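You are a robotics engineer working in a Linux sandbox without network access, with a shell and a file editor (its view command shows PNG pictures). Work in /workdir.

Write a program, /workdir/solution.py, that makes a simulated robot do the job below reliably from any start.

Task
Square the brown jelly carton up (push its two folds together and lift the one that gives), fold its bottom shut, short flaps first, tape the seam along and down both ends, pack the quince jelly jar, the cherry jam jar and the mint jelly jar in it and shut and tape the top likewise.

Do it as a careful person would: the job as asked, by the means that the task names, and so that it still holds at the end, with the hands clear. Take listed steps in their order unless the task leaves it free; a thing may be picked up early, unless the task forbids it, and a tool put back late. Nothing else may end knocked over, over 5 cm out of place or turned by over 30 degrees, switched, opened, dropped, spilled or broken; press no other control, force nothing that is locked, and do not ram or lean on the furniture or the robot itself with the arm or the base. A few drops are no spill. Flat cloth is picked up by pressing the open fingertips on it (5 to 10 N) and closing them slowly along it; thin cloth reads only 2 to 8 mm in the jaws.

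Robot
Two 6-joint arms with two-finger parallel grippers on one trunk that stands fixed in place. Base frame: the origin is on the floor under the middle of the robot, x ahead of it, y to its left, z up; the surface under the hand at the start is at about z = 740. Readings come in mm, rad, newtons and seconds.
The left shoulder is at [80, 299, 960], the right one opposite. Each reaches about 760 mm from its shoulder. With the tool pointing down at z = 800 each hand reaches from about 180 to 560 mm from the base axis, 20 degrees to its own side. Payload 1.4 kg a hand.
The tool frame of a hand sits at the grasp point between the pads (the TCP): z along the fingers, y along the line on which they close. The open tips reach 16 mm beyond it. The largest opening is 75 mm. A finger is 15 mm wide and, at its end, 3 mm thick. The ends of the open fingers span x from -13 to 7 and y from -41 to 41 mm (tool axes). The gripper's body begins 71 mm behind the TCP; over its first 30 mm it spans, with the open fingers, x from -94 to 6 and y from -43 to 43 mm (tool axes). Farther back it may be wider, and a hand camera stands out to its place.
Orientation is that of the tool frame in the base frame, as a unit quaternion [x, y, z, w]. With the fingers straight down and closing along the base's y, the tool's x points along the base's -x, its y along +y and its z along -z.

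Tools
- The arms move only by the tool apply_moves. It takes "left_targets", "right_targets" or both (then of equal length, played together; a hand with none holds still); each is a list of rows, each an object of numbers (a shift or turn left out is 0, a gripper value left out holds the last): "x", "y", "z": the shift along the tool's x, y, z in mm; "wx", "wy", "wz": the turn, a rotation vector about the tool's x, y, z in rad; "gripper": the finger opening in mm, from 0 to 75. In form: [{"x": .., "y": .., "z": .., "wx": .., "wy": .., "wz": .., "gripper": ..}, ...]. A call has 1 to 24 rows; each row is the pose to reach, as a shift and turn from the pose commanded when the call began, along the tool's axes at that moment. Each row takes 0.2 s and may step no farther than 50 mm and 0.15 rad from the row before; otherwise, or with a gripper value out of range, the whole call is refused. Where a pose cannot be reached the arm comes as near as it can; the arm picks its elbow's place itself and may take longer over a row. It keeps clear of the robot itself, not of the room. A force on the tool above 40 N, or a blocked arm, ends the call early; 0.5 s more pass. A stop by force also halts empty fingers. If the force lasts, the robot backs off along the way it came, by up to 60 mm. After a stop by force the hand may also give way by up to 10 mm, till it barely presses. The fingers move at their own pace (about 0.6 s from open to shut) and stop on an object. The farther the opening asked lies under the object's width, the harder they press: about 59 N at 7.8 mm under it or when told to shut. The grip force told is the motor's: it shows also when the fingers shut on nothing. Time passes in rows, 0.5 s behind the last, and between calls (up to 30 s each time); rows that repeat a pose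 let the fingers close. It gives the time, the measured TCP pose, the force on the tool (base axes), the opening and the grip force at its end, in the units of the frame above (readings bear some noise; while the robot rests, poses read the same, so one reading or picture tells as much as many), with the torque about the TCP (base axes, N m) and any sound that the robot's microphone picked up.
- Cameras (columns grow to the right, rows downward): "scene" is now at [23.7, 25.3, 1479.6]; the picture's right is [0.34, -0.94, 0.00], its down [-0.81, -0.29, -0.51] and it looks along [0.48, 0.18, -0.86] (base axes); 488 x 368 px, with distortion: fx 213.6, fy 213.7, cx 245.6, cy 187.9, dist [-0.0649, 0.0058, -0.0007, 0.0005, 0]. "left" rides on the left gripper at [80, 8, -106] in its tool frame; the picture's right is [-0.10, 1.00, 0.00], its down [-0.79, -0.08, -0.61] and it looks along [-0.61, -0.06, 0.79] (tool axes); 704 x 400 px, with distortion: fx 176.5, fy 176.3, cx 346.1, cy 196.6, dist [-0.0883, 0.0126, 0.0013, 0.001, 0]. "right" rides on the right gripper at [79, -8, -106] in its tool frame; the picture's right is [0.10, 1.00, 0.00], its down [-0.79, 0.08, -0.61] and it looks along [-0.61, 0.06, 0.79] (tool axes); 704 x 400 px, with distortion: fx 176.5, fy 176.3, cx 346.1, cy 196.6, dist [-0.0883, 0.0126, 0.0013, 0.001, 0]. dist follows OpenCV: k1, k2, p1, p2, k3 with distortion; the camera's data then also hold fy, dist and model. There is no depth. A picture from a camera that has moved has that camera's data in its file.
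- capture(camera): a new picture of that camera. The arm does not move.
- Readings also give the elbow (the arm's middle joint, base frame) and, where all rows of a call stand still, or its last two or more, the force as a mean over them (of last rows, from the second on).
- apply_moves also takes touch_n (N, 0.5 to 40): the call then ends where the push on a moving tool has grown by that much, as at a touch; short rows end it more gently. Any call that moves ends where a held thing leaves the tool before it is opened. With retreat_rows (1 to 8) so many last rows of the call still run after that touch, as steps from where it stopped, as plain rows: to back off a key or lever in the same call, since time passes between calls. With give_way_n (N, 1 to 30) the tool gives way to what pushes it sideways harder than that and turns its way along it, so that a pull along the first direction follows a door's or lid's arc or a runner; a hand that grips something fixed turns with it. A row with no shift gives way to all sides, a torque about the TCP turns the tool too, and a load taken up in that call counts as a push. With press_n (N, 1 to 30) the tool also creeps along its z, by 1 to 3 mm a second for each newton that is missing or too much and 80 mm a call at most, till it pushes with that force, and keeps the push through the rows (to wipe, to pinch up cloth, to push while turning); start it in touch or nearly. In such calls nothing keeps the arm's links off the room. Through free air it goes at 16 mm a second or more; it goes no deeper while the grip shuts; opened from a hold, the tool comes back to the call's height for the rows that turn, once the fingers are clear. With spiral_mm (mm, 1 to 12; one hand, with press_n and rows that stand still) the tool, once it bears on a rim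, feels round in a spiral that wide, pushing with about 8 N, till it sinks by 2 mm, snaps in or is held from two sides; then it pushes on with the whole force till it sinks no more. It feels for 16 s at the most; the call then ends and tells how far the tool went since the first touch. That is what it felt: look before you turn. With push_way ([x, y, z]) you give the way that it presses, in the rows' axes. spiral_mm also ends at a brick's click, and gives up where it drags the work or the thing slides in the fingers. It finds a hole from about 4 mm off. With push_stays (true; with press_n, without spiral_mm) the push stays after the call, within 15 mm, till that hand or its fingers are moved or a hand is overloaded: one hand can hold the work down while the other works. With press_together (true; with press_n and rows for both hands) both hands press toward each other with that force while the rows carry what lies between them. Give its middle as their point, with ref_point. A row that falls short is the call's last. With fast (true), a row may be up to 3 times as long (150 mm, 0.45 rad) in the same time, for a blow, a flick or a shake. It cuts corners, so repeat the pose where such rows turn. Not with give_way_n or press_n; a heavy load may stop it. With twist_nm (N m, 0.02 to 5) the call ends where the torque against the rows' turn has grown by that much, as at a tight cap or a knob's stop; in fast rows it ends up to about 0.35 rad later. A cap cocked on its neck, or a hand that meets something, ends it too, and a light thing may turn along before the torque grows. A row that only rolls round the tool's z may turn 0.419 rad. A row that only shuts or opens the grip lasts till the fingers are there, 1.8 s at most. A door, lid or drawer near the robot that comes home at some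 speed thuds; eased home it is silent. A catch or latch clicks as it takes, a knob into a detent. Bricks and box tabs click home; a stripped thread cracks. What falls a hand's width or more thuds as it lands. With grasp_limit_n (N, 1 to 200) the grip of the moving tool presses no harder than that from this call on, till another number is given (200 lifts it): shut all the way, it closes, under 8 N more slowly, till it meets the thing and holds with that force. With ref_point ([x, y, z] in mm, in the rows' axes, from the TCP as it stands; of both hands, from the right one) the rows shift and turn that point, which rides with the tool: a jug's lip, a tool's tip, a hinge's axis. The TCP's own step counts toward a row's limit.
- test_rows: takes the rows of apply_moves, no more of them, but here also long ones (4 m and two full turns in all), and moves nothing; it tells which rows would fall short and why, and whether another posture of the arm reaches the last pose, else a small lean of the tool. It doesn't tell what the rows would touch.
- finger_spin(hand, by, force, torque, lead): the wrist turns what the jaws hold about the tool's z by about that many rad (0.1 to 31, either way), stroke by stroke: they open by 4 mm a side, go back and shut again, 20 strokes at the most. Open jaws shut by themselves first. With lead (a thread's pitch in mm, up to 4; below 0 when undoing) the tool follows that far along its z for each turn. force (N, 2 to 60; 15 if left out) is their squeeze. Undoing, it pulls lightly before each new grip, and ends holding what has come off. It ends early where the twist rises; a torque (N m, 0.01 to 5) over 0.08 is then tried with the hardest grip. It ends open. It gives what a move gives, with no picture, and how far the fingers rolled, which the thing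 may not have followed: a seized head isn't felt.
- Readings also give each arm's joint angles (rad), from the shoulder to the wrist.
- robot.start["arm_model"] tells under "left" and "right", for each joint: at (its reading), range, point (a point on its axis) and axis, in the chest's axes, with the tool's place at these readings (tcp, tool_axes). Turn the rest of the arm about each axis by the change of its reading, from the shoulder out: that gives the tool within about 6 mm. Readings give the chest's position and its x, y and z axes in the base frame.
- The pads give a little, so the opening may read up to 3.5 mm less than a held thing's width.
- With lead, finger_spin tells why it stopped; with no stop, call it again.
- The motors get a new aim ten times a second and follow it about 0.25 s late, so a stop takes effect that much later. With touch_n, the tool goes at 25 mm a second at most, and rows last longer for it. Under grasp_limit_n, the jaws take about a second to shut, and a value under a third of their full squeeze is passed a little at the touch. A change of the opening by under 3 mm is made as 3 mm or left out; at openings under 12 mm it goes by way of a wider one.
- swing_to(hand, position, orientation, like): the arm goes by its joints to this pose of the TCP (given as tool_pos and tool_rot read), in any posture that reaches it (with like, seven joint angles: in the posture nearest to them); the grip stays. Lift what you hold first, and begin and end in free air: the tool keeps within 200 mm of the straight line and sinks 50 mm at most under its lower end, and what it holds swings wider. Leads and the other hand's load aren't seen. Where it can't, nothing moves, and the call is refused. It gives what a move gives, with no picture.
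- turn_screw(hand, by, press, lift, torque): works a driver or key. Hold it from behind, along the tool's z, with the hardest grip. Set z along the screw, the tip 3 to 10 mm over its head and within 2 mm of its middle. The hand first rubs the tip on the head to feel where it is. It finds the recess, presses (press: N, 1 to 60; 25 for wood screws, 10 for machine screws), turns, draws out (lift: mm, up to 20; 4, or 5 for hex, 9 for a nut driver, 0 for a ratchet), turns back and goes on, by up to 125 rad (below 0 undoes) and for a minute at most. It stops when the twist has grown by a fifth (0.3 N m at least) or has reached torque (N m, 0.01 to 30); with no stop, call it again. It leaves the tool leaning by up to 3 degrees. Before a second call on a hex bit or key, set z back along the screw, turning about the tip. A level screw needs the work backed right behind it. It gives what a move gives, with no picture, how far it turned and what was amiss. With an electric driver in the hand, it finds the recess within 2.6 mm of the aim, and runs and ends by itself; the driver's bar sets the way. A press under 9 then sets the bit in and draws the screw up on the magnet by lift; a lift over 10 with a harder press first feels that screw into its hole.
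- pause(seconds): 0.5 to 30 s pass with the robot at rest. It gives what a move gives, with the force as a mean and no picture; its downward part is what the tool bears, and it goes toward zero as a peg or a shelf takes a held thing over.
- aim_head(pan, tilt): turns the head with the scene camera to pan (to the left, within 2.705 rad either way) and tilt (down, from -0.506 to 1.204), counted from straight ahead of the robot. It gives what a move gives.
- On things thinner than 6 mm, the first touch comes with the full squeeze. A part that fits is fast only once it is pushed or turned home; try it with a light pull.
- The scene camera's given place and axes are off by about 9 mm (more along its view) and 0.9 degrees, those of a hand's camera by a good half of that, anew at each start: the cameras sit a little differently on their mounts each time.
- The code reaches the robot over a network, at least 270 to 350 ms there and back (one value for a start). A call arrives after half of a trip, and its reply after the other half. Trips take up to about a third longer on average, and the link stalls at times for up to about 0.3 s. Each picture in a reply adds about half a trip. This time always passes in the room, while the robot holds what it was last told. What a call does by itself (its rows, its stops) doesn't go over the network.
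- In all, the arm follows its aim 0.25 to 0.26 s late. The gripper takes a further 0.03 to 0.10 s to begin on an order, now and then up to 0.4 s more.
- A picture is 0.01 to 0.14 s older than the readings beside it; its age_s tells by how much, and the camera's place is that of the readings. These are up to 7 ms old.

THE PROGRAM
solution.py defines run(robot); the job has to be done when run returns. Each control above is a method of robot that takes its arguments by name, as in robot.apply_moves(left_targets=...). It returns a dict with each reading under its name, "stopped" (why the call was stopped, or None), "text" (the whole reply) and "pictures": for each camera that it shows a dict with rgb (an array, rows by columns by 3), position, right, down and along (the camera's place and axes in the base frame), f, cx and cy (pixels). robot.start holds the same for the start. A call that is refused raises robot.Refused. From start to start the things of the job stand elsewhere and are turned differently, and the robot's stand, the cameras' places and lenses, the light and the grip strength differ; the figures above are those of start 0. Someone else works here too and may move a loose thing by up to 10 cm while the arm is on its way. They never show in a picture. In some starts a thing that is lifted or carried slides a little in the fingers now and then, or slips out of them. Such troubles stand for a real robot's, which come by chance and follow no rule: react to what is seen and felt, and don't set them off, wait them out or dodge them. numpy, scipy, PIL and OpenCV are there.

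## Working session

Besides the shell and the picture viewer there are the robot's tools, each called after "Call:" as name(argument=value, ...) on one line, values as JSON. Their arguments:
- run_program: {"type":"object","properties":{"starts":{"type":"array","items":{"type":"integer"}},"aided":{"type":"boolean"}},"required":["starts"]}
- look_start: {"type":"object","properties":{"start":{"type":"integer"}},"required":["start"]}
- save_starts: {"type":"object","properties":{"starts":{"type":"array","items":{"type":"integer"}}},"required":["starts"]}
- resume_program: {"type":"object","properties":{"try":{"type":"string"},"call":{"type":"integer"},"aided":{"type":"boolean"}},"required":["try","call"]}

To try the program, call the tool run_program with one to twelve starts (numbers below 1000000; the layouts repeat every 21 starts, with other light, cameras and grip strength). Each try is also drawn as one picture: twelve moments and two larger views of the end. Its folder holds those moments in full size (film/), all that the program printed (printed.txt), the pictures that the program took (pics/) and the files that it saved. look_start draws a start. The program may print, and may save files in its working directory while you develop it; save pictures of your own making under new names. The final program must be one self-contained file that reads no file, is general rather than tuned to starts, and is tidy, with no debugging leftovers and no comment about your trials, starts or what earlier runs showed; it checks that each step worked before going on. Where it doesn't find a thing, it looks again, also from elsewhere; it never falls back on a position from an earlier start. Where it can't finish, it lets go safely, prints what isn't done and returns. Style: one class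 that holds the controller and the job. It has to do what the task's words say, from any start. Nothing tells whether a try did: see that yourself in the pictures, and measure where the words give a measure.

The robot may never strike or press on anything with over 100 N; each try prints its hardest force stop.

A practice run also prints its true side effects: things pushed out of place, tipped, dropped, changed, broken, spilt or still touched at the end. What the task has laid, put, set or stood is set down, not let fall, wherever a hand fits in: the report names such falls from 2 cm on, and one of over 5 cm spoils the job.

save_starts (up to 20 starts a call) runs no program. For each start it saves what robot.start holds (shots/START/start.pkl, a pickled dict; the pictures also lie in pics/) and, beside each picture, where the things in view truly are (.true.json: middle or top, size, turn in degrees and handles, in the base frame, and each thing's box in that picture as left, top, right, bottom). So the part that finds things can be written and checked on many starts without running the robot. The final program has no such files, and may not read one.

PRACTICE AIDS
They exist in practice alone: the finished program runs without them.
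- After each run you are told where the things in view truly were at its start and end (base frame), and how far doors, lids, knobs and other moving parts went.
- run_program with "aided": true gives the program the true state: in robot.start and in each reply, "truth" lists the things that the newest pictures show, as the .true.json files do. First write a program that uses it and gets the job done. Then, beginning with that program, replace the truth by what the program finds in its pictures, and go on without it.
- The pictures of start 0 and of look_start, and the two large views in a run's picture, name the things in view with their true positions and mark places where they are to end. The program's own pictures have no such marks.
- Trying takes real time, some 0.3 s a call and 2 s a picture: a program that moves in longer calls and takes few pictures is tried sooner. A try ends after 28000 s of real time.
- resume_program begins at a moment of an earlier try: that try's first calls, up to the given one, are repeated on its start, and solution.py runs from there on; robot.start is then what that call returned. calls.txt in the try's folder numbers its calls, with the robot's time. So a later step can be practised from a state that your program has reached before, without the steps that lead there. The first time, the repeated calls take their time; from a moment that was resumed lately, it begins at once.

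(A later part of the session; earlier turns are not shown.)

```bash
cd /workdir; cat src/d_job.py
```

```text
# ---------------------------------------------------------------- the job

PARK = {hand: Way(vec(280, 430 * SIDE[hand], 1000), leaning(EX, 0)) for hand in HANDS}
STAND_CORNER = vec(160, 432, 870)
HEAD_POLE = vec(*[(0, 0, z, 50) for z in range(900, 1500, 60)])
LEVERS = vec(450, 400, 350, 250, 200, 150)      # mm / rad, to compare the lengths of moves
FRICTION = vec(0.4, 0.5, 0.5, 0.2, 0.07, 0.07)  # N m, of the joints
GRID = plan_view(vec(500, 0), 1000, 10, TABLE)[50:170]
REACH = np.min([norm((GRID - FOOT[hand])[..., :2]) for hand in HANDS], 0)
NEAR = np.abs(GRID[..., 1]) < np.minimum(565, 1000 - GRID[..., 0])     # the robot's own space, which is free of walls
AWKWARD = np.maximum(np.abs(REACH - 325) - 45, 0)   # how far a place is from the ring that is best reached
FOOTPRINT = vec((420, 210, 0), (420, -240, 0), (255, 77, 0), (255, -77, 0))  # of the work, which has to be on the table
SEARCH = [vec(x, y, TABLE) for x, y in ((480, -560), (480, 560), (600, -200), (600, 200), (300, 0))]
TAPING_GRIP = gun_grip(-50, 20, True)
# Each jar's place along and across the carton and the fingers' lean. One end stays free for its flap to dip into.
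SLOTS = {'quince': (76, -23, 10), 'cherry': (46, 24, 4), 'mint': (-4, -18, 0)}
TRIES = 7
AJAR, SQUARE = 33, 78       # the walls' angle from which the jaws fit round a fold, and from which it counts as square
# The walls' angle, the push on the two folds, and the lifting fingertip's place up its wall and off it.
POP = [(6, 10), (6, 22), (8, 22), (10, 21), (15, 17), (22, 12), (32, 9), (45, 6, 148, 3), (55, 4, 145, 4),
       (70, 3, 140, 5), (80, 3, 139, 5), (90, 3, 138, 5)]
# Angle and push on the left and on the right short flap. They are bent well past level, as they spring back.
FOLD = [(a, push, a, push) for a, push in ((0, 0), (10, 2), (20, 4), (35, 5), (50, 5), (70, 5), (90, 5))]
CREASE = {'stilted': [(a, 3.5, a, 3.5) for a in (110, 125, 140, 150)],
          'upright': [(98, 6, 100, 5)] + [(98, 12, a, 5) for a in (105, 120, 135, 148)]}
FLAP_GIVE = np.r_[15, 15, 4, np.zeros(9)]   # how much of a stroke a pinched flap may take up by bending
LEG = 47    # how far the tape goes down the ends
# The roller's place along the seam and above the carton, the gun's tilt, and its push along the seam and down.
TO_WALL = [(-150, -LEG, -8, 0, 0), (-140, -LEG, -8, 0, 0), (-132, -LEG, -8, 0, 0)]
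FIRST_END = [(-125, -LEG, -8, 1, 0), (-125, -LEG, -8, 5, 0), (-125, -8, -3, 5, 0), (-125, -6, -3, 0, 0),
             (-128, 19, 0, 0, 0)]
SEAM = [(-48, 13, 5, 0, 5), (-20, 13, 12, 0, 5), (10, 13, 22, 0, 5), (50, 13, 35, 0, 5), (85, 13, 46, 0, 5),
        (106, 13, 52, 0, 5), (107, 13, 52, 0, 0), (110, 17, 54, 0, 0)]
OVER_EDGE = [(133, 15, 54, 0, 0), (133, -14, 54, 0, 0), (125, -14, 54, -1, 0)]
LAST_END = [(125, -14, 54, -5, 0), (125, -LEG, 54, -5, 0), (125, -LEG, 46, -5, 0), (125, -LEG, 40, -5, 0)]


def convex(cells):
    return cv2.fillConvexPoly(np.zeros(cells.shape, np.uint8), cv2.convexHull(np.argwhere(cells)[:, ::-1]), 1)


def depth_map(cells):
    """How far each cell of the map lies inside those marked."""
    return 10 * cv2.distanceTransform(cells, cv2.DIST_L2, 5)


def failure(action, *arguments, **options):
    """Does something, and gives the error if it goes wrong."""
    try:
        action(*arguments, **options)
    except Exception as error:
        return error
    return None


class CartonPacker:
    """Controls the arms and does the job. A step that goes wrong raises RuntimeError and is begun again."""

    def __init__(self, robot):
        self.robot, self.reading = robot, robot.start
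        self.random = np.random.default_rng(0)
        self.estimate, self.covariance = np.zeros(len(SPREAD)), np.diag(SPREAD ** 2)
        views = {name: make_view(picture) for name, picture in robot.start['pictures'].items()}
        self.casts = {name: colour_cast(view) for name, view in views.items()}
        self.mounts = {'scene': (NONE, np.eye(3))}
        for hand in HANDS:
            p, R = chain(hand, self.joints(hand))[:2]
            self.mounts[hand] = (views[hand].eye - p) @ R, R.T @ views[hand].axes
        self.held = dict.fromkeys(HANDS)
        self.command, self.goal, self.bias, self.in_step = {}, {}, {}, {}
        self.rest()
        self.stance, self.guesses, self.pictures = 'lying', [], {}
        self.floor = JAR_TOP + 15
        self.table, self.air = np.zeros(NEAR.shape), depth_map(convex(NEAR))
        self.site = self.free = self.hidden = self.gun = self.gun_home = self.gun_stand = self.gun_room = None
        self.jars, self.handled, self.packed, self.tries, self.heard = {}, set(), {}, 0, ''

    # ------------------------------------------------------------ moving

    def joints(self, hand):
        return np.delete(self.reading[hand + '_joint angles'], 2).astype(float)

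    def opening(self, hand):
        return self.reading[hand + '_grip_width']

    def errors(self, hand):
        return self.estimate[PARTS[hand]]

    def loads(self, hand):
        return self.held[hand].loads if self.held[hand] else []

    def balls(self, hand, q, opening):
        held = self.held[hand].balls if self.held[hand] else ()
        return arm_balls(true_chain(hand, self.errors(hand), q, self.loads(hand)), opening, held)

    def solve(self, hand, p, R, forces=()):
        return true_solve(hand, self.errors(hand), p, R, [*self.loads(hand), *forces])

    def rest(self, hands=HANDS):
        """Takes the measured poses for the commanded ones, as the robot does when it stops."""
        for hand in hands:
            self.command[hand], self.bias[hand], self.in_step[hand] = self.joints(hand), np.zeros(6), False
            self.goal[hand] = Way(*true_chain(hand, self.errors(hand), self.joints(hand), self.loads(hand))[:2])

    def aim(self, hand, q, forces=()):
        """The command under which the soft joints come to these angles."""
        lag = torques(hand, q, [*self.loads(hand), *forces]) / STIFFNESS
        return np.clip(q - lag + self.bias[hand], LOWER + 0.01, UPPER - 0.01)

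    def play(self, tracks, **options):
        """Runs through each hand's list of joint commands and openings."""
        rows, last = {hand: [] for hand in tracks}, dict(self.command)
        for points in zip(*tracks.values()):
            count = max(row_count(hand, last[hand], q) for hand, (q, _) in zip(tracks, points))
            for hand, (q, grip) in zip(tracks, points):
                rows[hand] += [(angles, grip) for angles in np.linspace(last[hand], q, count + 1)[1:]]
                last[hand] = q
        for first in range(0, max(map(len, rows.values())), 20):
            targets = {}
            for hand in rows:
                p0, R0 = chain(hand, self.command[hand])[:2]
                targets[hand + '_targets'] = listed = []
                for self.command[hand], grip in rows[hand][first:first + 20]:
                    p, R = chain(hand, self.command[hand])[:2]
                    row = dict(zip(('x', 'y', 'z', 'wx', 'wy', 'wz'), np.r_[(p - p0) @ R0, rotvec(R0.T @ R)].tolist()))
                    listed.append(row if grip is None else dict(row, gripper=float(grip)))
            self.reading, self.pictures = self.robot.apply_moves(**targets, **options), {}
            self.heard += self.reading.get('heard') or ''
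            if self.reading['stopped'] or 'out of reach' in self.reading['text']:
                self.rest(HANDS if self.reading['stopped'] else rows)
                raise RuntimeError(self.reading['stopped'] or 'a pose was out of reach')

    def move(self, *stages, step=36, swing=0.12, **options):
        """Moves in straight lines through stages, each of which gives a way for the same hands."""
        tracks, last = {hand: [] for hand in stages[0]}, self.goal
        for stage in stages:
            count = max(max(norm(way.p - last[hand].p) / step, angle_between(way.R, last[hand].R) / swing,
                            (norm(way.force) - norm(last[hand].force)) / 2.5, 1) for hand, way in stage.items())
            for share, hand in product(np.linspace(0, 1, int(np.ceil(count)) + 1)[1:], stage):
                p, R, forces = between(last[hand], stage[hand], share)
                q, margin = self.solve(hand, p, R, forces)
                if margin < -0.1:
                    raise RuntimeError('a pose is out of reach')
                tracks[hand].append((self.aim(hand, q, forces), stage[hand].grip))
            last = stage
        self.goal.update(last)
        self.play(tracks, **options)

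    def follow(self, hand, *ways, **options):
        self.move(*[{hand: way} for way in ways], **options)

    def wait(self, seconds):
        self.reading = self.robot.pause(seconds=seconds)

    def settle(self, hand):
        """Takes out most of the lag that friction has left."""
        self.bias[hand] += 0.7 * (self.solve(hand, *self.goal[hand][:2])[0] - self.joints(hand))
        self.follow(hand, self.goal[hand])

    def felt(self, hand, point=TIP):
        """Where a point of the hand is, given the force on it that the joints' lag shows."""
        q, loads = self.joints(hand), self.loads(hand)
        torque = STIFFNESS * (q - self.command[hand]) - torques(hand, q, loads)
        slopes = np.array([torques(hand, q, [(point, axis)]) / FRICTION for axis in np.eye(3)])
        force = np.linalg.lstsq(slopes.T, torque / FRICTION, rcond=None)[0]
        p, R = true_chain(hand, self.errors(hand), q, [*loads, (point, force)])[:2]
        return p + R @ point

    # ------------------------------------------------------------ finding a free path

    def things(self, *skip):
        """Balls that cover the loose things on the table."""
        balls = {name: jar_balls(at, 44) for name, at in self.jars.items()}
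        if self.gun:
            balls['gun'] = gun_balls(*self.gun)
        return np.concatenate([HEAD_POLE] + [balls[name] for name in balls if not {name, 'all'} & set(skip)])

    def clearance(self, hand, q, opening, skip=None):
        """The least distance from the arm at these joint angles to anything else."""
        centres, radii = self.balls(hand, q, opening)
        other = np.column_stack(self.balls(OTHER[hand], self.joints(OTHER[hand]), self.opening(OTHER[hand])))
        x, y, z = np.moveaxis(centres, -1, 0)
        gaps = [z - self.floor, ball_distance(self.things(skip), centres), ball_distance(other, centres) - 10]
        if skip not in ('carton', 'all'):
            gaps.append(panel_distance(self.panels(), centres))
        # There may be walls anywhere beyond the table.
        ahead = centres + np.maximum(400 - x, 0)[..., None] * EX
        gaps.append(np.maximum(self.on_map(self.air, centres), self.on_map(self.table, ahead)))
        gaps = np.min(gaps, 0) - radii
        base = norm(np.maximum(np.stack([x, np.abs(y), z], -1) - STAND_CORNER, 0)) - radii
        own = norm(centres[..., :-8, None, :] - centres[..., None, -3:, :]) - radii[:-8, None] - radii[-3:]
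        return np.min([gaps.min(-1), base[..., :-4].min(-1), own.min((-1, -2))], 0)

    def room(self, hand, options, skip=None):
        """For each list of ways, how far it keeps from things and, at 100 mm a rad, from the joints' limits."""
        q, margin = self.solve(hand, *(np.array([[way[k] for way in ways] for ways in options]) for k in (0, 1)))
        room = 100 * margin.min(1)
        if (near := room > -10).any():
            room[near] = np.minimum(room[near], 2 * self.clearance(hand, q[near], options[0][0].grip, skip).min(1) + 10)
        return room

    def route(self, hand, start, end, opening):
        """Joint angles to pass through from start to end: the shortest free path among nodes scattered near both."""
        ends = np.array([start, end])
        p, R = chain(hand, ends)[:2]
        near = np.minimum(self.clearance(hand, ends, opening), 15) - 3
        nodes = [ends, [solve(hand, *PARK[hand][:2])[0]]]
        for up, back, out in product((0, 60, 130), (0, 70), (0, 120)):
            nodes.append(solve(hand, p + up * UP - back * R[..., 2] + out * SIDE[hand] * EY, R)[0])
        nodes = np.concatenate(nodes)
        swung = np.c_[nodes[np.arange(len(nodes)) % 2 ^ 1, 0], nodes[:, 1:]]
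        nodes = np.r_[nodes, swung, np.tile(nodes, (4, 1)) + self.random.normal(0, 0.25, (4 * len(nodes), 6))]

        def free(q):
            away = norm(((q[:, None] - ends) * LEVERS))
            return self.clearance(hand, q, opening) > np.minimum((near + 0.1 * away).min(1), 15)

        usable = free(nodes) & (nodes > LOWER + 0.05).all(1) & (nodes < UPPER - 0.05).all(1) & (nodes[:, 2] > 0.45)
        nodes = np.r_[ends, nodes[2:][usable[2:]]]
        lengths, checked = norm((nodes[:, None] - nodes) * LEVERS) + 60, set()
        for _ in range(1500):
            before, path = dijkstra(lengths, indices=0, return_predecessors=True)[1], [1]
            while path[0] > 0:
                path.insert(0, before[path[0]])
            if path[0] < 0:
                break
            for a, b in set(zip(path, path[1:])) - checked:
                if not free(np.linspace(nodes[a], nodes[b], int(lengths[a, b] / 20))).all():
                    lengths[a, b] = lengths[b, a] = np.inf
                    break
                checked.add((a, b))
            else:
                return nodes[path[1:]]
        raise RuntimeError('there is no free path')

    def travel(self, hand, way):
        """Goes through free air to a way."""
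        start = self.solve(hand, *self.goal[hand][:2])[0]
        end, margin = self.solve(hand, way.p, way.R)
        if margin < -0.1:
            raise RuntimeError('a pose is out of reach')
        nodes = self.route(hand, start, end, max(self.opening(hand), way.grip or 0))
        self.goal[hand], self.bias[hand] = way, np.zeros(6)
        self.play({hand: [(self.aim(hand, q), way.grip) for q in nodes]})

    def renew(self, hand):
        """Gives the robot the commanded pose anew, if a stop has left it uncertain."""
        if not self.in_step[hand]:
            p, R = chain(hand, self.command[hand])[:2]
            self.reading = self.robot.swing_to(hand=hand, position=p.tolist(),
                                               orientation=Rotation.from_matrix(R).as_quat().tolist(),
                                               like=list(self.reading[hand + '_joint angles']))
            self.in_step[hand] = True

    def park(self, *hands):
        for hand in hands or HANDS:
            if norm(self.goal[hand].p - PARK[hand].p) > 1:
                self.travel(hand, PARK[hand])
            self.renew(hand)

    # ------------------------------------------------------------ holding things

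    def close_on(self, hand, way, squeeze):
        self.follow(hand, run_up(way)[1], step=15)
        self.settle(hand)
        self.follow(hand, way, step=11)
        if norm(self.felt(hand, NONE) - way.p) > 18:
            raise RuntimeError('something blocks the fingers')
        self.follow(hand, *[way._replace(grip=0)] * 2, grasp_limit_n=squeeze)

    def pick(self, hand, way, squeeze, width, balls, weight, balance):
< truncated 1 character >       """Goes to a grip, closes on a thing of the given width and lifts it."""
        self.close_on(hand, way, squeeze)
        if abs(self.opening(hand) - width) > 5:
            raise RuntimeError('the grip missed')
        self.held[hand] = SimpleNamespace(origin=way, balls=np.c_[(balls[:, :3] - way.p) @ way.R, balls[:, 3]],
                                          loads=[((balance - way.p) @ way.R, -weight * UP)])
        self.follow(hand, backed(way._replace(grip=None), 35), step=15)
        if self.reading[hand + '_finger_force'] < 10:
            raise RuntimeError('the grip gives way')

    def release(self, hand, way):
        """Lets the held thing down the last bit of the way and opens."""
        self.follow(hand, backed(way._replace(grip=None), 14), step=15)
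        self.held[hand].loads = []
        self.follow(hand, way._replace(grip=None), step=6)
        self.held[hand] = None
        self.follow(hand, way, way, grasp_limit_n=200)

    def put(self, hand, way):
        if norm(self.goal[hand].p - way.p) > 30:
            self.travel(hand, backed(way._replace(grip=None), 35))
        self.release(hand, way)
        self.follow(hand, run_up(way)[0])

    def withdraw(self):
        """Puts back what is held, and takes the hands off whatever they touch."""
        self.wait(1)
        for hand in HANDS:
            if self.opening(hand) < 10:
                self.held[hand] = None
        failure(self.move, raised(self.goal, 0))
        for hand in sorted(HANDS, key=lambda hand: self.held[hand] is not None):
            if self.held[hand]:
                failure(self.renew, hand)
                self.put(hand, self.held[hand].origin)
            elif self.clearance(hand, self.joints(hand), self.opening(hand)) < 25:
                way = self.goal[hand]._replace(grip=min(75, self.opening(hand) + 15))
                away = [way for way in (backed(way, 10, 50), backed(way, 80, 50))
                        if self.solve(hand, *way[:2])[1] > -0.1]
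                failure(self.follow, hand, way, *away, step=20, grasp_limit_n=200)
            if self.held[OTHER[hand]]:
                self.park(hand)
        self.park()

    # ------------------------------------------------------------ looking

    def look(self, name):
        """A camera's view; a new picture is taken if the robot has moved since the last."""
        if name not in self.pictures:
            if name != 'scene':
                self.wait(0.5)
            self.pictures[name] = view = make_view(self.robot.capture(camera=name)['pictures'][name], self.casts[name])
            view.name, view.told = name, (view.eye, view.axes)
            view.arms = {hand: (self.joints(hand), self.opening(hand)) for hand in HANDS}
            if name != 'scene':
                view.q, view.loads = self.joints(name), self.loads(name)
        return self.placed(self.pictures[name])

    def placed(self, view):
        """The view with its camera, and the parts of the robot that may be in its way, as now calibrated."""
        view.mount = self.mounts[view.name]
        place_camera(view, self.estimate)
        balls = np.concatenate([np.column_stack(self.balls(hand, *view.arms[hand]))[:8 if hand == view.name else None]
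                                for hand in HANDS])
        view.balls = balls[:, :3], balls[:, 3]
        return view

    def viewpoints(self, hand, target, count, direction=None, within=42):
        """Well spread ways from which the hand's camera sees the target, in an order that keeps the moves short."""
        q = self.random.uniform((-0.9, -0.3, 0.7, -1.35, 0.3, -1.85), (1.3, 1.1, 2.4, 1.35, 2.8, 1.85), (80000, 6))
        p, R = true_chain(hand, self.errors(hand), q)[:2]
        eye = p + R @ self.mounts[hand][0]
        rays = unit(target - eye)
        good = dot(rays, R[..., 2]) > cos(22 if direction is None else 40)
        good &= (eye[:, 2] > 920) & (norm(target - eye) < 480)
        if direction is not None:
            good &= (np.abs(dot(rays, R[..., 0]) + 0.12) < 0.15) & (rays @ direction > cos(within))
        good &= (p[:, 2] > 880) & (SIDE[hand] * p[:, 1] > -120) & (norm(p[:, :2]) < 640)
        good[good] = self.clearance(hand, q[good], 75) > 25
        q, p, R, chosen, last = q[good], p[good], R[good], [0] if good.any() else [], self.joints(hand)
        while 0 < len(chosen) < count:
            chosen.append(norm(q[:, None] - q[chosen]).min(1).argmax())
        while chosen:
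            k = chosen.pop(norm((q[chosen] - last) * LEVERS).argmin())
            last = q[k]
            yield Way(p[k], R[k], 75)

    def views(self, targets=()):
        """Views from the parked robot, and after them, for as long as more are asked for, from above the targets."""
        self.park()
        for name in ('scene', *HANDS):
            yield self.look(name)
        for target in targets:
            hand = 'left' if target[1] > 0 else 'right'
            self.park(OTHER[hand])
            for way in self.viewpoints(hand, level(target, TABLE), 2, -UP):
                self.travel(hand, way)
                yield self.look(hand)
                yield self.look('scene')

    @property
    def carton(self):
        return self.estimate[CARTON]

    def panels(self):
        return carton_panels(self.stance, self.carton)

    def carton_frame(self):
        """The carton's middle, and the level directions along and across it."""
        return carton_middle(self.stance, self.carton), heading(self.carton[2]), heading(self.carton[2] + 90)

    def expect(self, stance, state):
        """Believes the carton to be in a new state. The old one stays a guess until it has been seen."""
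        self.guesses.append((self.stance, self.carton))
        self.stance, self.estimate[CARTON] = stance, state

    def fit(self, view, stance, state):
        estimate, spread = self.estimate.copy(), np.zeros(len(SPREAD))
        estimate[CARTON], spread[CARTON] = state, np.r_[15, 15, 5, 5, np.full(8, 3)]
        if stance == 'lying' and state[WALL_ANGLE] < 5:
            estimate[CARTON[WALL_ANGLE]], spread[CARTON[WALL_ANGLE:]] = FLAT, 0
        estimate, _, share = refine(self.placed(view), stance, estimate, np.diag(spread ** 2))
        return share, stance, estimate[CARTON]

    def measure(self, view):
        """The best fit of the carton to a view, looked for farther off if it isn't where it is thought to be."""
        fits = [self.fit(view, self.stance, self.carton)]
        if fits[0][0] < 0.75:
            blob, turns = carton_blob(self.placed(view)), np.arange(-90, 90, 10)[:, None] * (np.arange(12) == 2)
            for stance, state in [(self.stance, self.carton), *self.guesses]:
                laid = max((overlay(view, blob, stance, state + by) for by in turns), key=lambda found: found[0])[1]
                fits += [self.fit(view, stance, guess) for guess in (state, laid)]
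        return max(fits, key=lambda fit: fit[0])

    def locate(self):
        """Measures the carton with the scene camera; failing that, with the hands parked and from elsewhere."""
        share, stance, state = self.measure(self.look('scene'))
        views = self.views([self.carton, *SEARCH])
        while share < 0.6:
            view = next(views, None)
            if view is None:
                raise RuntimeError('the carton is not to be seen')
            share, stance, state = self.measure(view)
        self.stance, self.estimate[CARTON], self.guesses = stance, state, []

    def confirm(self):
        """Makes sure that the carton has stayed put while the hands came."""
        share, _, state = self.measure(self.look('scene'))
        change = state - self.carton
        if share > 0.65 and max(norm(change[:2]), 2 * abs(change[2])) > 8 + self.tries:
            self.estimate[CARTON] = state
            raise RuntimeError('the carton has moved')

    def find_flat_carton(self):
        self.park()
        self.reading, self.pictures = self.robot.aim_head(pan=0, tilt=1.0), {}
        self.estimate[CARTON] = np.r_[450, 0, -90, FLAT, np.zeros(8)]
        self.locate()

    def orient(self):
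        """Tells by its slots which way round the flat carton lies."""
        self.locate()
        view, turned = self.look('scene'), self.carton + 180 * (np.arange(12) == 2)
        if slot_depth(view, turned) > slot_depth(view, self.carton):
            self.estimate[CARTON] = turned
            self.locate()

    def calibrate(self):
        """Finds the errors of arms and cameras from many views of the flat carton."""
        for hand in HANDS:
            self.orient()
            views = [self.look('scene')]
            for way in self.viewpoints(hand, carton_middle('lying', self.carton), 7):
                self.travel(hand, way)
                views.append(self.look(hand))
            self.park(hand)
            self.confirm()
            self.mounts[hand] = camera_mount(views[1:])
            before, covariance, fitting = self.estimate, self.covariance.copy(), 0
            covariance[CARTON] = covariance[:, CARTON] = 0
            covariance[CARTON[:3], CARTON[:3]] = vec(20, 20, 6) ** 2
            for view in views:
                *update, share = refine(self.placed(view), 'lying', self.estimate, covariance)
                if share > 0.55:
                    (self.estimate, covariance), fitting = update, fitting + 1
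            if fitting < 6:
                self.estimate = before
                raise RuntimeError('the views of the carton disagree')
            self.covariance = covariance
            self.follow(hand, PARK[hand])

    def on_map(self, image, points):
        cells = np.clip(np.round((points - GRID[0, 0])[..., :2] / 10).astype(int), 0, np.array(GRID.shape[:2]) - 1)
        return image[cells[..., 0], cells[..., 1]]

    def survey(self):
        """Maps the table, finds the things on it, and chooses the place for the work."""
        self.find_gun()
        scene, *others = self.views()
        self.hidden = ~in_sight(scene, GRID + 72 * UP)
        bare = np.any([bare_table(view, GRID) for view in (scene, *others)], 0)
        surely = np.where(in_sight(scene, GRID), bare_table(scene, GRID), bare).astype(np.uint8)
        covered = (panel_distance(self.panels(), GRID) < 30) | (ball_distance(self.things(), GRID + 25 * UP) < 40)
        wide = cv2.morphologyEx(surely, cv2.MORPH_OPEN, np.ones((5, 5), np.uint8))
        labels = cv2.connectedComponents(wide | covered)[1]
        table = (surely > 0) & (labels == self.on_map(labels, level(self.carton, TABLE)))
        if table.sum() < 1000:
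            raise RuntimeError('the table is not to be seen')
        self.table, self.air = depth_map(convex(table)), depth_map(convex(table | NEAR))
        self.find_jars()
        covered |= ball_distance(self.things(), GRID + 25 * UP) < 60
        self.free = depth_map(convex(table) & (bare | covered))
        shifts = plan_view(NONE, 20, 10, 0).reshape(-1, 3)
        overhang = np.maximum(30 - self.on_map(self.table, shifts[:, None] + FOOTPRINT), 0).sum(1)
        self.site = shifts[np.argmin(3 * overhang + norm(shifts))]
        self.floor, self.gun_home = TABLE, self.gun

    def find_jars(self):
        """Finds the jars that aren't packed; tells them apart at first by colour, later by where they last were."""
        names, views, finds, groups = [name for name in SLOTS if name not in self.packed], [], [], []
        fallen = None

        def known(group):
            return any(norm(group[0].at - at) < 25 for name, at in self.jars.items() if name not in self.handled)

        def clearness(group):
            return max(jar.score for jar in group)

        def sure(group):
            return known(group) or len(views) >= 3 and clearness(group) > 0.8 and lid_rise(group) > -20

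        def missing():
            return [name for name, at in self.jars.items() if all(norm(place - at) > 25 for place in places)]

        def targets():
            for spot in [self.jars[name] for name in missing()] + SEARCH:
                yield from [fallen.at] if fallen else [group[0].at for group in groups if not sure(group)][:1]
                yield spot

        if not names:
            return
        for view in self.views(targets()):
            views.append(view)
            finds += [jar for jar in find_jars(view, vec(480, 0), 700) if jar.slant < 2.3
                      and max(self.on_map(self.table, jar.at + vec([0], [35]) * EX)) > 15
                      and panel_distance(self.panels(), jar.at - 30 * UP) > 24 and self.place_in_carton(jar.at) is None]
            groups, left = [], sorted(finds, key=lambda jar: jar.slant)
            while left:
                groups.append([jar for jar in left if norm(jar.at - left[0].at) < 35])
                left = [jar for jar in left if norm(jar.at - left[0].at) >= 35]
            groups.sort(key=lambda group: (known(group), sure(group), clearness(group)), reverse=True)
            places = [group[0].at for group in groups[:len(names)] if sure(group)]
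            if len(places) == len(names):
                break
            fallen = self.jars and len(views) >= 3 and self.find_fallen_jar(views, places)
            if fallen and fallen.sure and len(views) >= 6:
                self.right_jar(min(missing(), key=lambda name: norm(self.jars[name] - fallen.at)), fallen)
                return self.find_jars()
        else:
            raise RuntimeError('a jar is not to be seen')
        groups, places = groups[:len(names)], np.array(places)
        if self.jars:
            costs = norm(np.array([self.jars[name] for name in names])[:, None] - places)
        else:
            green, orange = np.array([np.median([(jar.green, jar.orange) for jar in group], 0) for group in groups]).T
            costs = np.array([-orange, 0 * orange, -1e4 * green])
        self.jars, self.handled = dict(zip(names, places[linear_sum_assignment(costs)[1]])), set()
        self.park()

    def find_fallen_jar(self, views, standing):
        places = GRID[(self.table > 0) & (REACH < 720)] + 27 * UP
        places[:, 2] += 9 * (panel_distance(self.panels(), places) < 26) * (self.carton[WALL_ANGLE] < 5)
        others = np.concatenate([self.things(*SLOTS), *[jar_balls(at, 44) for at in standing]])
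        return find_lying_jar(views, self.panels(), places[ball_distance(others, places) > 10])

    def find_gun(self):
        for view in self.views([self.gun[0], *SEARCH] if self.gun else SEARCH):
            gun = find_gun(view, vec(550, -250), 600)
            if gun and in_sight(view, gun_balls(*gun)[:, :3]).mean() > 0.8:
                self.gun = gun
                return self.park()
        raise RuntimeError('the tape gun is not to be seen')

    def take_stock(self):
        """Finds everything again, and clears away jars that stand in the way."""
        self.park()
        self.locate()
        self.find_jars()
        self.find_gun()
        self.clear_jars()
```

```bash
cd /workdir; sed -n 1,170p src/e_steps.py; sed -n 205,232p src/e_steps.py; sed -n 755,800p src/e_steps.py
```

```text
    # ------------------------------------------------------------ jars

    def grasp(self, hand, at, slope, height, skip=None):
        """The best way to grip a jar standing there with the fingers leaning so, and the room that it leaves."""
        outward, turns = bearing(at - FOOT[hand]), np.arange(-100, 101, 20)
        ways = [Way(level(at, height), leaning(heading(outward + by), slope), 75) for by in turns]
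        rooms = self.room(hand, [[way, backed(way, 35), *run_up(way)] for way in ways], skip)
        k = np.argmax(np.minimum(rooms, 22) - np.abs(turns) / 10)
        return ways[k], rooms[k]

    def packing_grasp(self, name, at):
        """The hand, the way and the room for gripping a jar by its lid, as the carton is narrow."""
        options = [(hand, *self.grasp(hand, at, -SLOTS[name][2], JAR_TOP - 4, name)) for hand in HANDS]
        return max(options, key=lambda option: option[2])

    def take_jar(self, hand, name, way):
        """Picks a jar up, after looking at it again from just short of the grip if the hand doesn't hide it."""
        at, upright = self.jars[name], way.R[2, 2] < -0.95
        self.handled.add(name)
        self.travel(hand, run_up(way)[0])
        if upright:
            self.follow(hand, run_up(way)[1], step=15)
        for view in map(self.look, (hand, 'scene') if way.R[2, 2] < -0.8 else ('scene',)):
            near = [jar for jar in find_jars(view, at, 130) if ball_distance(self.things(name), jar.at) > 0]
            shifts = [jar.at - at for jar in near if norm(jar.at - at) < 25]
            if shifts and view.name == hand:
                at = at + (shifts[0] if way.R[2, 2] < -0.9 else (shifts[0] @ way.R[:, 1]) * way.R[:, 1])
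            if shifts:
                break
        else:
            if upright or in_sight(view, at) or not self.tries and any(jar.score > 0.8 for jar in near):
                raise RuntimeError('the jar is not where it was')
        self.pick(hand, way._replace(p=level(at, way.p[2])), 35, 52, jar_balls(at), JAR_WEIGHT, at - 38 * UP)

    def put_jar(self, hand, name, way):
        del self.jars[name]
        try:
            self.put(hand, way)
        finally:
            self.jars[name] = level(way.p, JAR_TOP)
        self.park()

    def free_spots(self, name, costs):
        """The cells of the map where a jar has room, the cheapest first."""
        taken = ball_distance(self.things(name), GRID + 30 * UP) < 62
        taken |= (panel_distance(self.panels(), GRID + 30 * UP) < 60) | (self.free < 50)
        costs = np.where(taken, np.inf, costs + 150 * self.hidden + 0.1 * norm(GRID - self.jars[name]))[::2, ::2]
        return GRID[::2, ::2].reshape(-1, 3)[np.argsort(costs, None)[:np.isfinite(costs).sum()]]

    def shift_jar(self, name, costs):
        """Carries a jar to the cheapest free cell of the map that a hand can take it to."""
        grips = [(hand, slope, TABLE + 45 + slope / 5) for slope in (0, 20, 35, 48, 58) for hand in HANDS]
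        grips = [(grip, way) for grip in grips
                 for way, room in [self.grasp(grip[0], self.jars[name], *grip[1:], name)] if room > 8]
        for spot, ((hand, slope, height), way) in product(self.free_spots(name, costs), grips):
            if abs(norm((spot - FOOT[hand])[:2]) - 330 - 4.5 * slope) < 150 and SIDE[hand] * spot[1] > -200:
                end, room = self.grasp(hand, spot, slope, height, name)
                if room > 12 and (self.on_map(REACH, spot) > 470 or self.packing_grasp(name, spot)[2] > 20):
                    self.take_jar(hand, name, way)
                    return self.put_jar(hand, name, end)
        raise RuntimeError('there is nowhere to put a jar')

    def right_jar(self, name, jar):
        """Stands a fallen jar up; if no hand can, first lays it down elsewhere with its lid toward the robot."""
        self.jars[name], across, plans = level(jar.at, JAR_TOP), cross(UP, jar.axis), []
        self.handled.add(name)
        self.park()
        grips = [Way(jar.at + 12 * jar.axis, frame(lean(-jar.axis, slope), way_round * across), 75)
                 for slope in range(-48, 57, 8) for way_round in (1, -1)]
        spots = self.free_spots(name, AWKWARD + 0.3 * norm(GRID - jar.at))[:200:25]
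        for hand in HANDS:
            reached = [grip for grip in grips if self.room(hand, [[grip, *run_up(grip)]], name) > 0]
            for grip, spot, yaw, rise in product(reached, spots, range(0, 360, 30), (0, 90)):
                R = turn(UP, yaw - bearing(jar.axis)) @ turn(across, -rise)
                end = Way(level(spot, TABLE + 26 + rise / 10) + R @ (grip.p - jar.at), R @ grip.R, 75)
                cost = norm(spot - jar.at) / 20 + (0 if rise else 100 + abs(wrap(yaw - bearing(FOOT[hand] - spot))))
                plans.append((hand, cost, [grip, end, *run_up(grip), *run_up(end)]))
        hand, (grip, end, *_) = self.best(plans, name)
        self.travel(hand, run_up(grip)[0])
        self.pick(hand, grip, 35, 52, np.c_[jar.at + vec([-14], [14]) * jar.axis, [34, 34]], JAR_WEIGHT, jar.at)
        self.put_jar(hand, name, end)

    def in_the_way(self, points):
        """How deep points lie in the space that hands and carton sweep."""
        x, y, _ = np.moveaxis(points - self.site, -1, 0)
        return np.maximum(np.minimum(155 - np.abs(x - 420), 470 - np.abs(y - 10)),
                          np.minimum(220 - np.abs(x - 420), 190 - np.abs(y)))

    def clear_jars(self):
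        """Takes the jars out of the way of the work, the lying carton's way to its place included."""
        states = [self.carton]
        if self.stance == 'lying' and self.carton[WALL_ANGLE] < SQUARE:
            while self.carton[WALL_ANGLE] < AJAR and self.next_slide(states[-1]).any():
                states += list(states[-1] + np.linspace(0.25, 1, 4)[:, None] * self.next_slide(states[-1]))
            states.append(sheared(states[-1], 150))

        def depth(points):
            swept = np.min([panel_distance(carton_panels(self.stance, state), points + 30 * UP) for state in states], 0)
            kept = ball_distance(self.gun_room, points + 45 * UP)
            return np.max([self.in_the_way(points), 55 - swept, 58 - kept], 0)

        for _ in range(3 * len(SLOTS)):
            names = [name for name, at in self.jars.items() if depth(level(at, TABLE)) > 0]
            if not names:
                return
            costs = np.interp(depth(GRID), [-45, -12, -8, 500], [0, 70, 1e4, 1.05e4]) + AWKWARD
            self.shift_jar(min(names, key=lambda name: self.on_map(REACH, self.jars[name])), costs)
        raise RuntimeError('the jars stay in the way')

    def pack(self, name):
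        """Stands a jar in the carton; one that is far off is first brought nearer."""
        along, across, slope = SLOTS[name]
        self.park()
        self.locate()
        if self.tries and self.count_as_packed(name, map(self.look, ('scene', *HANDS))):
            return
        self.drag(345, 0, 180, 40)
        self.find_jars()
        for _ in range(3):
            hand, way, room = self.packing_grasp(name, self.jars[name])
            if room > 10:
                break
            self.shift_jar(name, AWKWARD + 1e3 * (panel_distance(self.panels(), GRID) < 130))
        else:
            raise RuntimeError('a jar is out of reach')
        middle, d, i = self.carton_frame()

        def inside(place, z, slope, grip=None):
            return Way(level(middle + place * d + across * i, z), leaning(-d, -slope), grip)

        self.take_jar(hand, name, way)
        origin = self.jars.pop(name)
        try:
            self.travel(hand, inside(10, 1003, -18))
            self.confirm()
            first = min(along, 62) if not 0 < along < 60 else 15
            self.follow(hand, inside(15, 940, -5), inside(first, 900, slope), step=25)
            self.settle(hand)
            self.follow(hand, inside(first, 828, slope), inside(along, 828, slope), step=18)
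            self.release(hand, inside(along, 814 if along > 0 else 811, slope, 61))
            self.follow(hand, inside(along, 880, slope), inside(10, 960, -12), inside(10, 1000, -18), step=30)
            if not any(self.count_as_packed(name, views) for views in ([self.look(hand)], self.views([middle]))):
                raise RuntimeError('a jar does not stand in the carton')
        except RuntimeError:
            self.jars[name] = origin
            raise

    def place_in_carton(self, point):
        """A point's place along and across the upright carton, or None if it lies outside."""
        middle, d, i = self.carton_frame()
        place = vec(d, i) @ (point - middle)
        return place if self.stance == 'upright' and (np.abs(place) < (HALF_LENGTH, HALF_WIDTH)).all() else None

    def count_as_packed(self, name, views):
        """Whether a view shows a jar in the carton besides those already packed."""
        for view in views:
            for jar in find_jars(view, self.carton, 130):
                place = self.place_in_carton(jar.at)
                if place is not None and all(norm(place - other) > 32 for other in self.packed.values()):
                    self.packed[name] = place
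                    self.jars.pop(name, None)
                    return True
        return False

    # ------------------------------------------------------------ squaring up

    def flat_site(self):
        return np.r_[self.site[:2] + (420, -22), -90, FLAT, np.zeros(8)]

            self.approach(raised(first, above))
            self.move(raised(first, 12), step=15)
            self.move(raised(first, 0), first, step=4)
            self.expect('lying', self.carton + change)
            self.move(*[{hand: dragging(*ways[k:k + 2]) for hand, ways in paths.items()} for k in range(6)], step=12)
            last = {hand: ways[-1] for hand, ways in paths.items()}
            self.move(last, raised(last, 0), raised(last, above))
        raise RuntimeError('the flat carton does not slide to its place')

    def best(self, plans, skip='carton'):
        """Of plans, each a hand, a cost and ways, the cheapest that leaves enough room; a new try asks for less."""
        rated = []
        for hand in {plan[0] for plan in plans}:
            own = [plan for plan in plans if plan[0] == hand]
            rooms = self.room(hand, [ways for _, _, ways in own], skip)
            rated += [(min(room, 40) - cost - 1e3 * (room < 0), hand, ways)
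                      for room, (_, cost, ways) in zip(rooms, own) if room > -4 - self.tries]
        if not rated:
            raise RuntimeError('no hand reaches there')
        return max(rated, key=lambda plan: plan[0])[1:]

    def approach(self, ways):
        """Brings the hands to their first ways, and looks whether the carton is still there."""
        for hand, way in ways.items():
            self.travel(hand, way)
        self.confirm()

    def lower_folds(self):
        if np.any(np.array(shares) < 0.7):
            raise RuntimeError('the tape does not hold')

    # ------------------------------------------------------------ the whole job

    def steps(self):
        return [('find the carton', self.find_flat_carton), ('calibrate', self.calibrate),
                ('find the jars and the tape gun', self.survey),
                ('find a place for the tape gun', self.choose_gun_stand),
                ('make room', self.slide), ('lay the tape gun ready', lambda: self.carry_gun(self.gun_stand)),
                ('calibrate there', self.calibrate),
                ('square the carton up', self.square_up), ('turn it bottom up', self.stand_up),
                ("fold the bottom's short flaps", self.fold_short_flaps), ('shut and tape the bottom', self.seal, 424),
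                ('turn the carton upright', self.turn_upright),
                *[(f'pack the {name} jar', self.pack, name) for name in SLOTS],
                ("fold the top's short flaps", self.fold_short_flaps), ('shut and tape the top', self.seal, 444),
                ('put the tape gun back', self.return_gun),
                ('take the hands clear', self.park)]

    def attempt(self, step, *arguments):
        """Tries a step a few times, and tells what went wrong last if it never works."""
        for self.tries in range(TRIES):
            trouble = failure(step, *arguments)
            if not trouble or all(failure(self.withdraw) for _ in range(TRIES)):
                break
        return trouble

    def work(self):
        """Does the steps in their order; after one that fails for good, only those that tidy up."""
        undone, steps = [], self.steps()
        for words, *step in steps:
            if undone and (words, *step) not in steps[-2:]:
                undone.append(words)
            elif trouble := self.attempt(*step):
                undone.append(f'{words} ({trouble})')
        if undone:
            print('Not done:', '; '.join(undone))


def run(robot):
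    CartonPacker(robot).work()
```

```bash
cd /workdir; grep -n "def " src/b_vision.py; sed -n '/^def find_jars/,/^def find_gun/p' src/b_vision.py; cat tmp/j2.py; cat tmp/b1.py; cat t/lib.py
```

```text
5:def make_view(picture, usual_cast=0):
25:def distort(view, x):
32:def project(view, points):
38:def in_picture(view, pixels, border=3):
42:def sample(image, pixels):
46:def in_sight(view, points, border=3):
58:def plan_view(middle, half, cell, z):
64:def colour_cast(view):
71:def peak(profiles):
78:def rim_points(panels, rim, lift):
84:def rim_edges(view, panels, rim):
99:def match_outline(view, panels, reach):
118:def brown_mask(view):
122:def silhouette(view, panels):
129:def centroid(mask):
134:def carton_blob(view):
146:def overlay(view, blob, stance, state):
160:def slot_depth(view, state):
168:def flap_angle(view, stance, state, flap, least, most):
185:def climb(score, start, steps):
196:def ramp(value, low, high):
200:def look_up(view, image, points, doubt=1):
206:def edge_strength(view, inside, outside):
211:def slant(view, point):
216:def jar_colours(view):
225:def find_jars(view, middle, half):
251:def lying_jar_fit(view, middles, axes):
260:    def mean(image, rings, spokes=near_half):
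271:def find_lying_jar(views, panels, places):
287:    def fit(pose):
296:def lid_rise(finds):
304:def find_gun(view, middle, half):
312:    def score(pose):
332:def hub_shift(view, at, axes):
338:    def score(shift, gap):
348:def taped(view, middle, along, across, span):
358:def bare_table(view, grid):
377:def place_camera(view, estimate, jitter=np.zeros(6)):
385:def camera_mount(views):
396:        def score(at):
403:    def misses(eye):
410:def refine(view, stance, estimate, covariance):
419:    def panels_at(x):
423:    def seen_at(x):
def find_jars(view, middle, half):
    """Standing jars near a place, by their gold or glaring lids, the clearest first."""
    lid = np.maximum(*view.jar_colours[::2])
    grid, disc = plan_view(middle, half, 4, JAR_TOP), norm(plan_view(NONE, 24, 4, 0)) < 23
    filled = cv2.filter2D(sample(lid, project(view, grid)), -1, disc / disc.sum())
    places, filled = grid[filled > 0.6], filled[filled > 0.6]
    if not len(places):
        return []
    away = bearing(places - view.eye)[:, None]
    spokes = heading(away + np.arange(-110, 111, 10))
    scores = (filled - sample(lid, project(view, places[:, None] + 37 * spokes)).mean(1)) * in_sight(view, places)
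    jars = []
    while scores.max() > 0.45:
        k = scores.argmax()
        gap = 0.6 * norm(places[k] - view.eye) / view.focal[0]
        inside, outside = (LID_RADIUS - gap) * spokes[k], (LID_RADIUS + gap) * spokes[k]
        at = level(climb(lambda xy: edge_strength(view, level(xy, JAR_TOP) + inside, level(xy, JAR_TOP) + outside),
                         places[k, :2], vec(1, 1))[0], JAR_TOP)
        body = project(view, at - 26 * heading(away[k] + np.arange(-45, 46, 15)) - np.r_[22:66:6][:, None, None] * UP)
        green, orange = (np.percentile(sample(image, body), 70) for image in (view.lime, view.brown))
        jars.append(SimpleNamespace(at=at, score=scores[k], green=green, orange=orange,
                                    slant=slant(view, at), eye=view.eye))
        scores[norm(places - places[k]) < 48] = 0
    return jars


def lying_jar_fit(view, middles, axes):
    """How well jars with these middles and directions to their lids fit a view: lid, body, and nothing around."""
    middles, axes = middles[..., None, :], axes[..., None, :]
    to_eye = unit(view.eye - middles)
    side, facing = unit(cross(axes, to_eye)), np.sign(dot(axes, to_eye))[..., None]
    angles = np.arange(15, 180, 30)[:, None]
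    near_half = cos(angles) * side + sin(angles) * cross(side, axes)
    gold, jelly, glare = view.jar_colours

    def mean(image, rings, spokes=near_half):
        points = np.concatenate([middles + along * axes + radius * spokes for along, radius in rings], -2)
        return sample(image, project(view, points)).mean(-1)

    lid = mean(np.maximum(gold, 0.7 * glare), [(27, 25), (33, 25), (36, 24 * (facing < 0))])
    body = mean(np.maximum(jelly, 0.7 * glare), product(range(-29, 12, 10), [25]))
    coloured = np.max(view.jar_colours, 0)
    ends = mean(coloured, [(42, -26 * facing), (-41, 26 * facing)])
    return (lid + body - ends - mean(coloured, product((-25, -5, 15, 30), (-32, 32)), side)) / 2


def find_lying_jar(views, panels, places):
    """The lying jar that fits the views best near one of the places, if any; it is sure if seen from two sides."""
    shown = np.array([in_sight(view, places, 10) & (slant(view, places) < 1.4)
                      & (hits(panels, view.eye, places - view.eye).min(1) > 1) for view in views])
    patches = places[:, None] + 15 * heading(np.arange(0, 360, 45))
    coloured = [sample(np.max(view.jar_colours[:2], 0), project(view, patches)).mean(1) for view in views]
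    likely = np.argsort(-(coloured * shown).sum(0) / np.maximum(shown.sum(0), 1))[:150]
    axes = heading(np.arange(0, 360, 20))
    fits = np.array([lying_jar_fit(view, places[likely, None], axes) for view in views])
    weights = shown[:, likely, None]
    means = (fits * weights).sum(0) / (weights.sum(0) + 0.5)
    k, turned = np.unravel_index(means.argmax(), means.shape)
    place, views = places[likely[k]], [view for view, shows in zip(views, shown[:, likely[k]]) if shows]
    if means.max() < 0.2:
        return None

    def fit(pose):
        return np.mean([lying_jar_fit(view, level(pose, place[2]), heading(pose[2])) for view in views])

    pose, score = climb(fit, np.r_[place[:2], bearing(axes[turned])], vec(3, 3, 5))
    rays = unit(place - vec(*[view.eye for view in views]))
    jar = SimpleNamespace(at=level(pose, place[2]), axis=heading(pose[2]), sure=norm(rays[:, None] - rays).max() > 0.35)
    return jar if score > 0.45 else None


def lid_rise(finds):
    """How far above a standing jar's lid the rays to its finds meet. Too alike, they give a lying jar's height."""
    places = vec(*[jar.at for jar in finds])
    slopes = vec(*[(jar.eye - jar.at) / (jar.eye - jar.at)[2] for jar in finds])
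    slopes -= slopes.mean(0)
    return (-np.sum(places * slopes) - 45 * 0.07) / (np.sum(slopes ** 2) + 0.07)


def find_gun(view, middle, half):
exec(open('/workdir/t/lib.py').read())
exec(open('/workdir/t/st.py').read())
import re
for d in sorted(glob.glob('/workdir/runs/'+sys.argv[1])):
    run=d.split('/')[-1]
    try: D=load(run); J=job(run,4)
    except Exception as e: continue
    log=open(d+'/log.txt').read(); a=int(re.search(r'== 2 .* call (\d+)',log).group(1)); m=re.search(r'== 6 .* call (\d+)',log)
    if not m: continue
    b=int(m.group(1))
    M=mounts(D[0][2]); M['left']=J.mounts['left']; M['right']=J.mounts['right']
    T=[];F=[]; last=D[0][2]; jars={}
    for k in range(a,b):
        name,kw,r=D[k]
        for t in r.get('truth',[]):
            if 'jar' in t['name']: jars[t['name']]=np.array(t['centre'][:2])
        if 'left_tool_pos' in r: last=r
        if name!='capture': continue
        c=kw['camera']
        if min(norm(np.array(last[h+'_tool_pos'])-PARK[h].p) for h in HANDS)>40: continue
        v=view_of(r['pictures'][c],c,last,M,J.estimate)
        for j in find_jars(v,vec(480,0),700):
            if j.slant<2.3 and max(J.on_map(J.table, j.at + vec([0], [35]) * EX)) > 15:
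                (T if min(norm(j.at[:2]-p) for p in jars.values())<35 else F).append((j.score,J.on_map(REACH,j.at),c))
    Ts=np.array([t[0] for t in T]); F.sort(reverse=True)
    print(run,'true n',len(T),np.round(100*np.percentile(Ts,[0,10,25,50])),'false',len(F),[(round(100*s),round(r),c[0]) for s,r,c in F[:3]], [(round(100*s),round(r),c[0]) for s,r,c in F if r<720][:2],flush=True)
exec(open('/workdir/t/lib.py').read())
exec(open('/workdir/t/st.py').read())
J=job('091_start181',4); D=load('093_start181')
for k,(name,kw,r) in enumerate(D):
    if name=='apply_moves' and 'meet the robot' in r['text']:
        q=np.delete(r['right_joint angles'],2); c,rad=J.balls('right',q,75); x,y,z=c.T
        base=norm(np.maximum(np.stack([x,np.abs(y),z],-1)-STAND_CORNER,0))-rad
        print(k,q.round(2).tolist(),r['right_tool_pos']); print(base.round(0)); print(c[base.argsort()[:4]])
import pickle,glob,sys,time
exec(open('/workdir/src/a_geometry.py').read()); exec(open('/workdir/src/b_vision.py').read())
np.set_printoptions(precision=1,suppress=True,linewidth=190)
def load(n):
    d=sorted(glob.glob('/workdir/runs/%s'%n) or glob.glob('/workdir/runs/%s*'%n))[-1]
    out=[]; f=open(d+'/calls.pkl','rb')
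    while True:
        try: out.append(pickle.load(f))
        except EOFError: return out
def reading(r,h): return np.array(r[h+'_tool_pos']),Rotation.from_quat(r[h+'_tool_rot']).as_matrix()
def mounts(start):
    M={'scene':(NONE,np.eye(3)),'cast':{n:colour_cast(make_view(p)) for n,p in start['pictures'].items()}}
    for h in HANDS:
        v=make_view(start['pictures'][h]); p,R=reading(start,h); M[h]=(R.T@(v.eye-p),R.T@v.axes)
    return M
def view_of(pic,name,last,M,est):
    v=make_view(pic,M['cast'][name]); v.name=name; v.mount=M[name]; v.told=(v.eye,v.axes); v.loads=[]; v.rgb=pic['rgb']
    if name!='scene':
        R=v.axes@M[name][1].T; v.q=solve(name,v.eye-R@M[name][0],R)[0]
    place_camera(v,est); C=[];Rr=[]
    for h in HANDS:
        c,r=arm_balls(true_chain(h,est[PARTS[h]],solve(h,*reading(last,h))[0]),last[h+'_grip_width'])
        if h==name: c,r=c[:8],r[:8]
        C.append(c);Rr.append(r)
    v.balls=(np.concatenate(C),np.concatenate(Rr)); return v
def truth_flat(r):
    for t in r.get('truth',[]):
        if t['name']=='brown jelly carton inside':
            return np.r_[(np.array(t['top'])+turn(UP,t['yaw'])@[75,44,0])[:2],t['yaw']]
def draw(v,panels,im=None,sc=2):
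    im=cv2.resize(v.rgb[...,::-1].copy(),None,fx=sc,fy=sc,interpolation=cv2.INTER_CUBIC)
    rim,lift,pts,across,off=match_outline(v,panels,3)
    for p,o in zip(project(v,pts),off): cv2.circle(im,tuple(np.round((p+.5)*sc-.5).astype(int)),1,(0,255,0) if abs(o)<1.2 else (0,0,255),-1)
    return im
def sheet(ims,cols,name='/workdir/tmp/m.png'):
    h=max(i.shape[0] for i in ims); w=max(i.shape[1] for i in ims); M=np.zeros(((len(ims)+cols-1)//cols*h,cols*w,3),np.uint8)
    for k,i in enumerate(ims): M[k//cols*h:k//cols*h+i.shape[0],k%cols*w:k%cols*w+i.shape[1]]=i
    cv2.imwrite(name,M)
def truth_state(r,psi_hint=None):
    """stance, state from the truth; unknown flaps nan"""
    T={t['name'].replace('brown jelly carton ',''):t for t in r.get('truth',[])}
    a=[T[k]['now'] if k!='back wall' else 180-T[k]['now'] for k in('left wall','right wall','back wall') if k in T]
    deg=a[0] if a else 90; e=vec(cos(deg),0,sin(deg)); mid={'front':-75*e,'right':110*EX,'back':75*e,'left':-110*EX}; A=[];B=[];fl=[]
    for k,m in mid.items():
        h=50.5 if k in('front','back') else 46.75
        if k+' wall' in T: A.append(m*1.015); B.append(T[k+' wall']['centre'])
        for e2,sg in(('bottom',-1),('top',1)):
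            n='%s %s flap'%(k,e2)
            if n in T: A.append(m+sg*h*EY); B.append(T[n]['pivot']); fl.append((np.array(T[n]['pivot']),T[n]['now']))
    if 'brown jelly carton' in T: A.append(mid['front']); B.append(T['brown jelly carton']['centre'])
    if len(A)<3: return None,None
    A=np.array(A);B=np.array(B,float); R=Rotation.align_vectors(B-B.mean(0),A-A.mean(0))[0].as_matrix(); o=B.mean(0)-R@A.mean(0)
    if R[2,2]>.99: stance='lying'; psi=bearing(R[:,0])
    elif abs(R[2,1])>.99:
        stance='stilted' if o[2]>830 else 'upright'; psi=bearing(R[:,0])
        if psi_hint is not None: psi=psi_hint+wrap(psi-psi_hint,180)
        else: psi=psi%180 if psi%180>45 else psi%180+180
        if R[2,1]<0: deg=180-deg
    elif abs(R[2,0])>.99: stance='on end'; psi=bearing(R[:,1])-90
    else: return 'tilted',np.r_[o,deg]
    st=np.r_[o[:2],psi,deg,np.zeros(8)]; P=carton_panels(stance,st); hinge=P[4:,0]+P[4:,1]/2; st[4:]=np.nan
    for p,now in fl: st[4+norm(hinge-p).argmin()]=now
    if abs(carton_middle(stance,st)[2]-o[2])>6: return 'lifted',np.r_[o,deg]
    return stance,st
import json
def start_views(cams=('scene','left','right')):
    for k in range(20):
        S=pickle.load(open('/workdir/shots/%d/start.pkl'%k,'rb')); M=mounts(S)
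        for cam in cams:
            yield 's%d'%k,view_of(S['pictures'][cam],cam,S,M,np.zeros(54)),json.load(open('/workdir/shots/%d/pics/000_%s.true.json'%(k,cam)))['things']
def run_views(run,cams=('scene','left','right')):
    D=load(run); M=mounts(D[0][2])
    for name,kw,r in D:
        if 'left_tool_pos' in r: last=r
        if name=='capture' and kw['camera'] in cams: yield run,view_of(r['pictures'][kw['camera']],kw['camera'],last,M,np.zeros(54)),r['truth']
```

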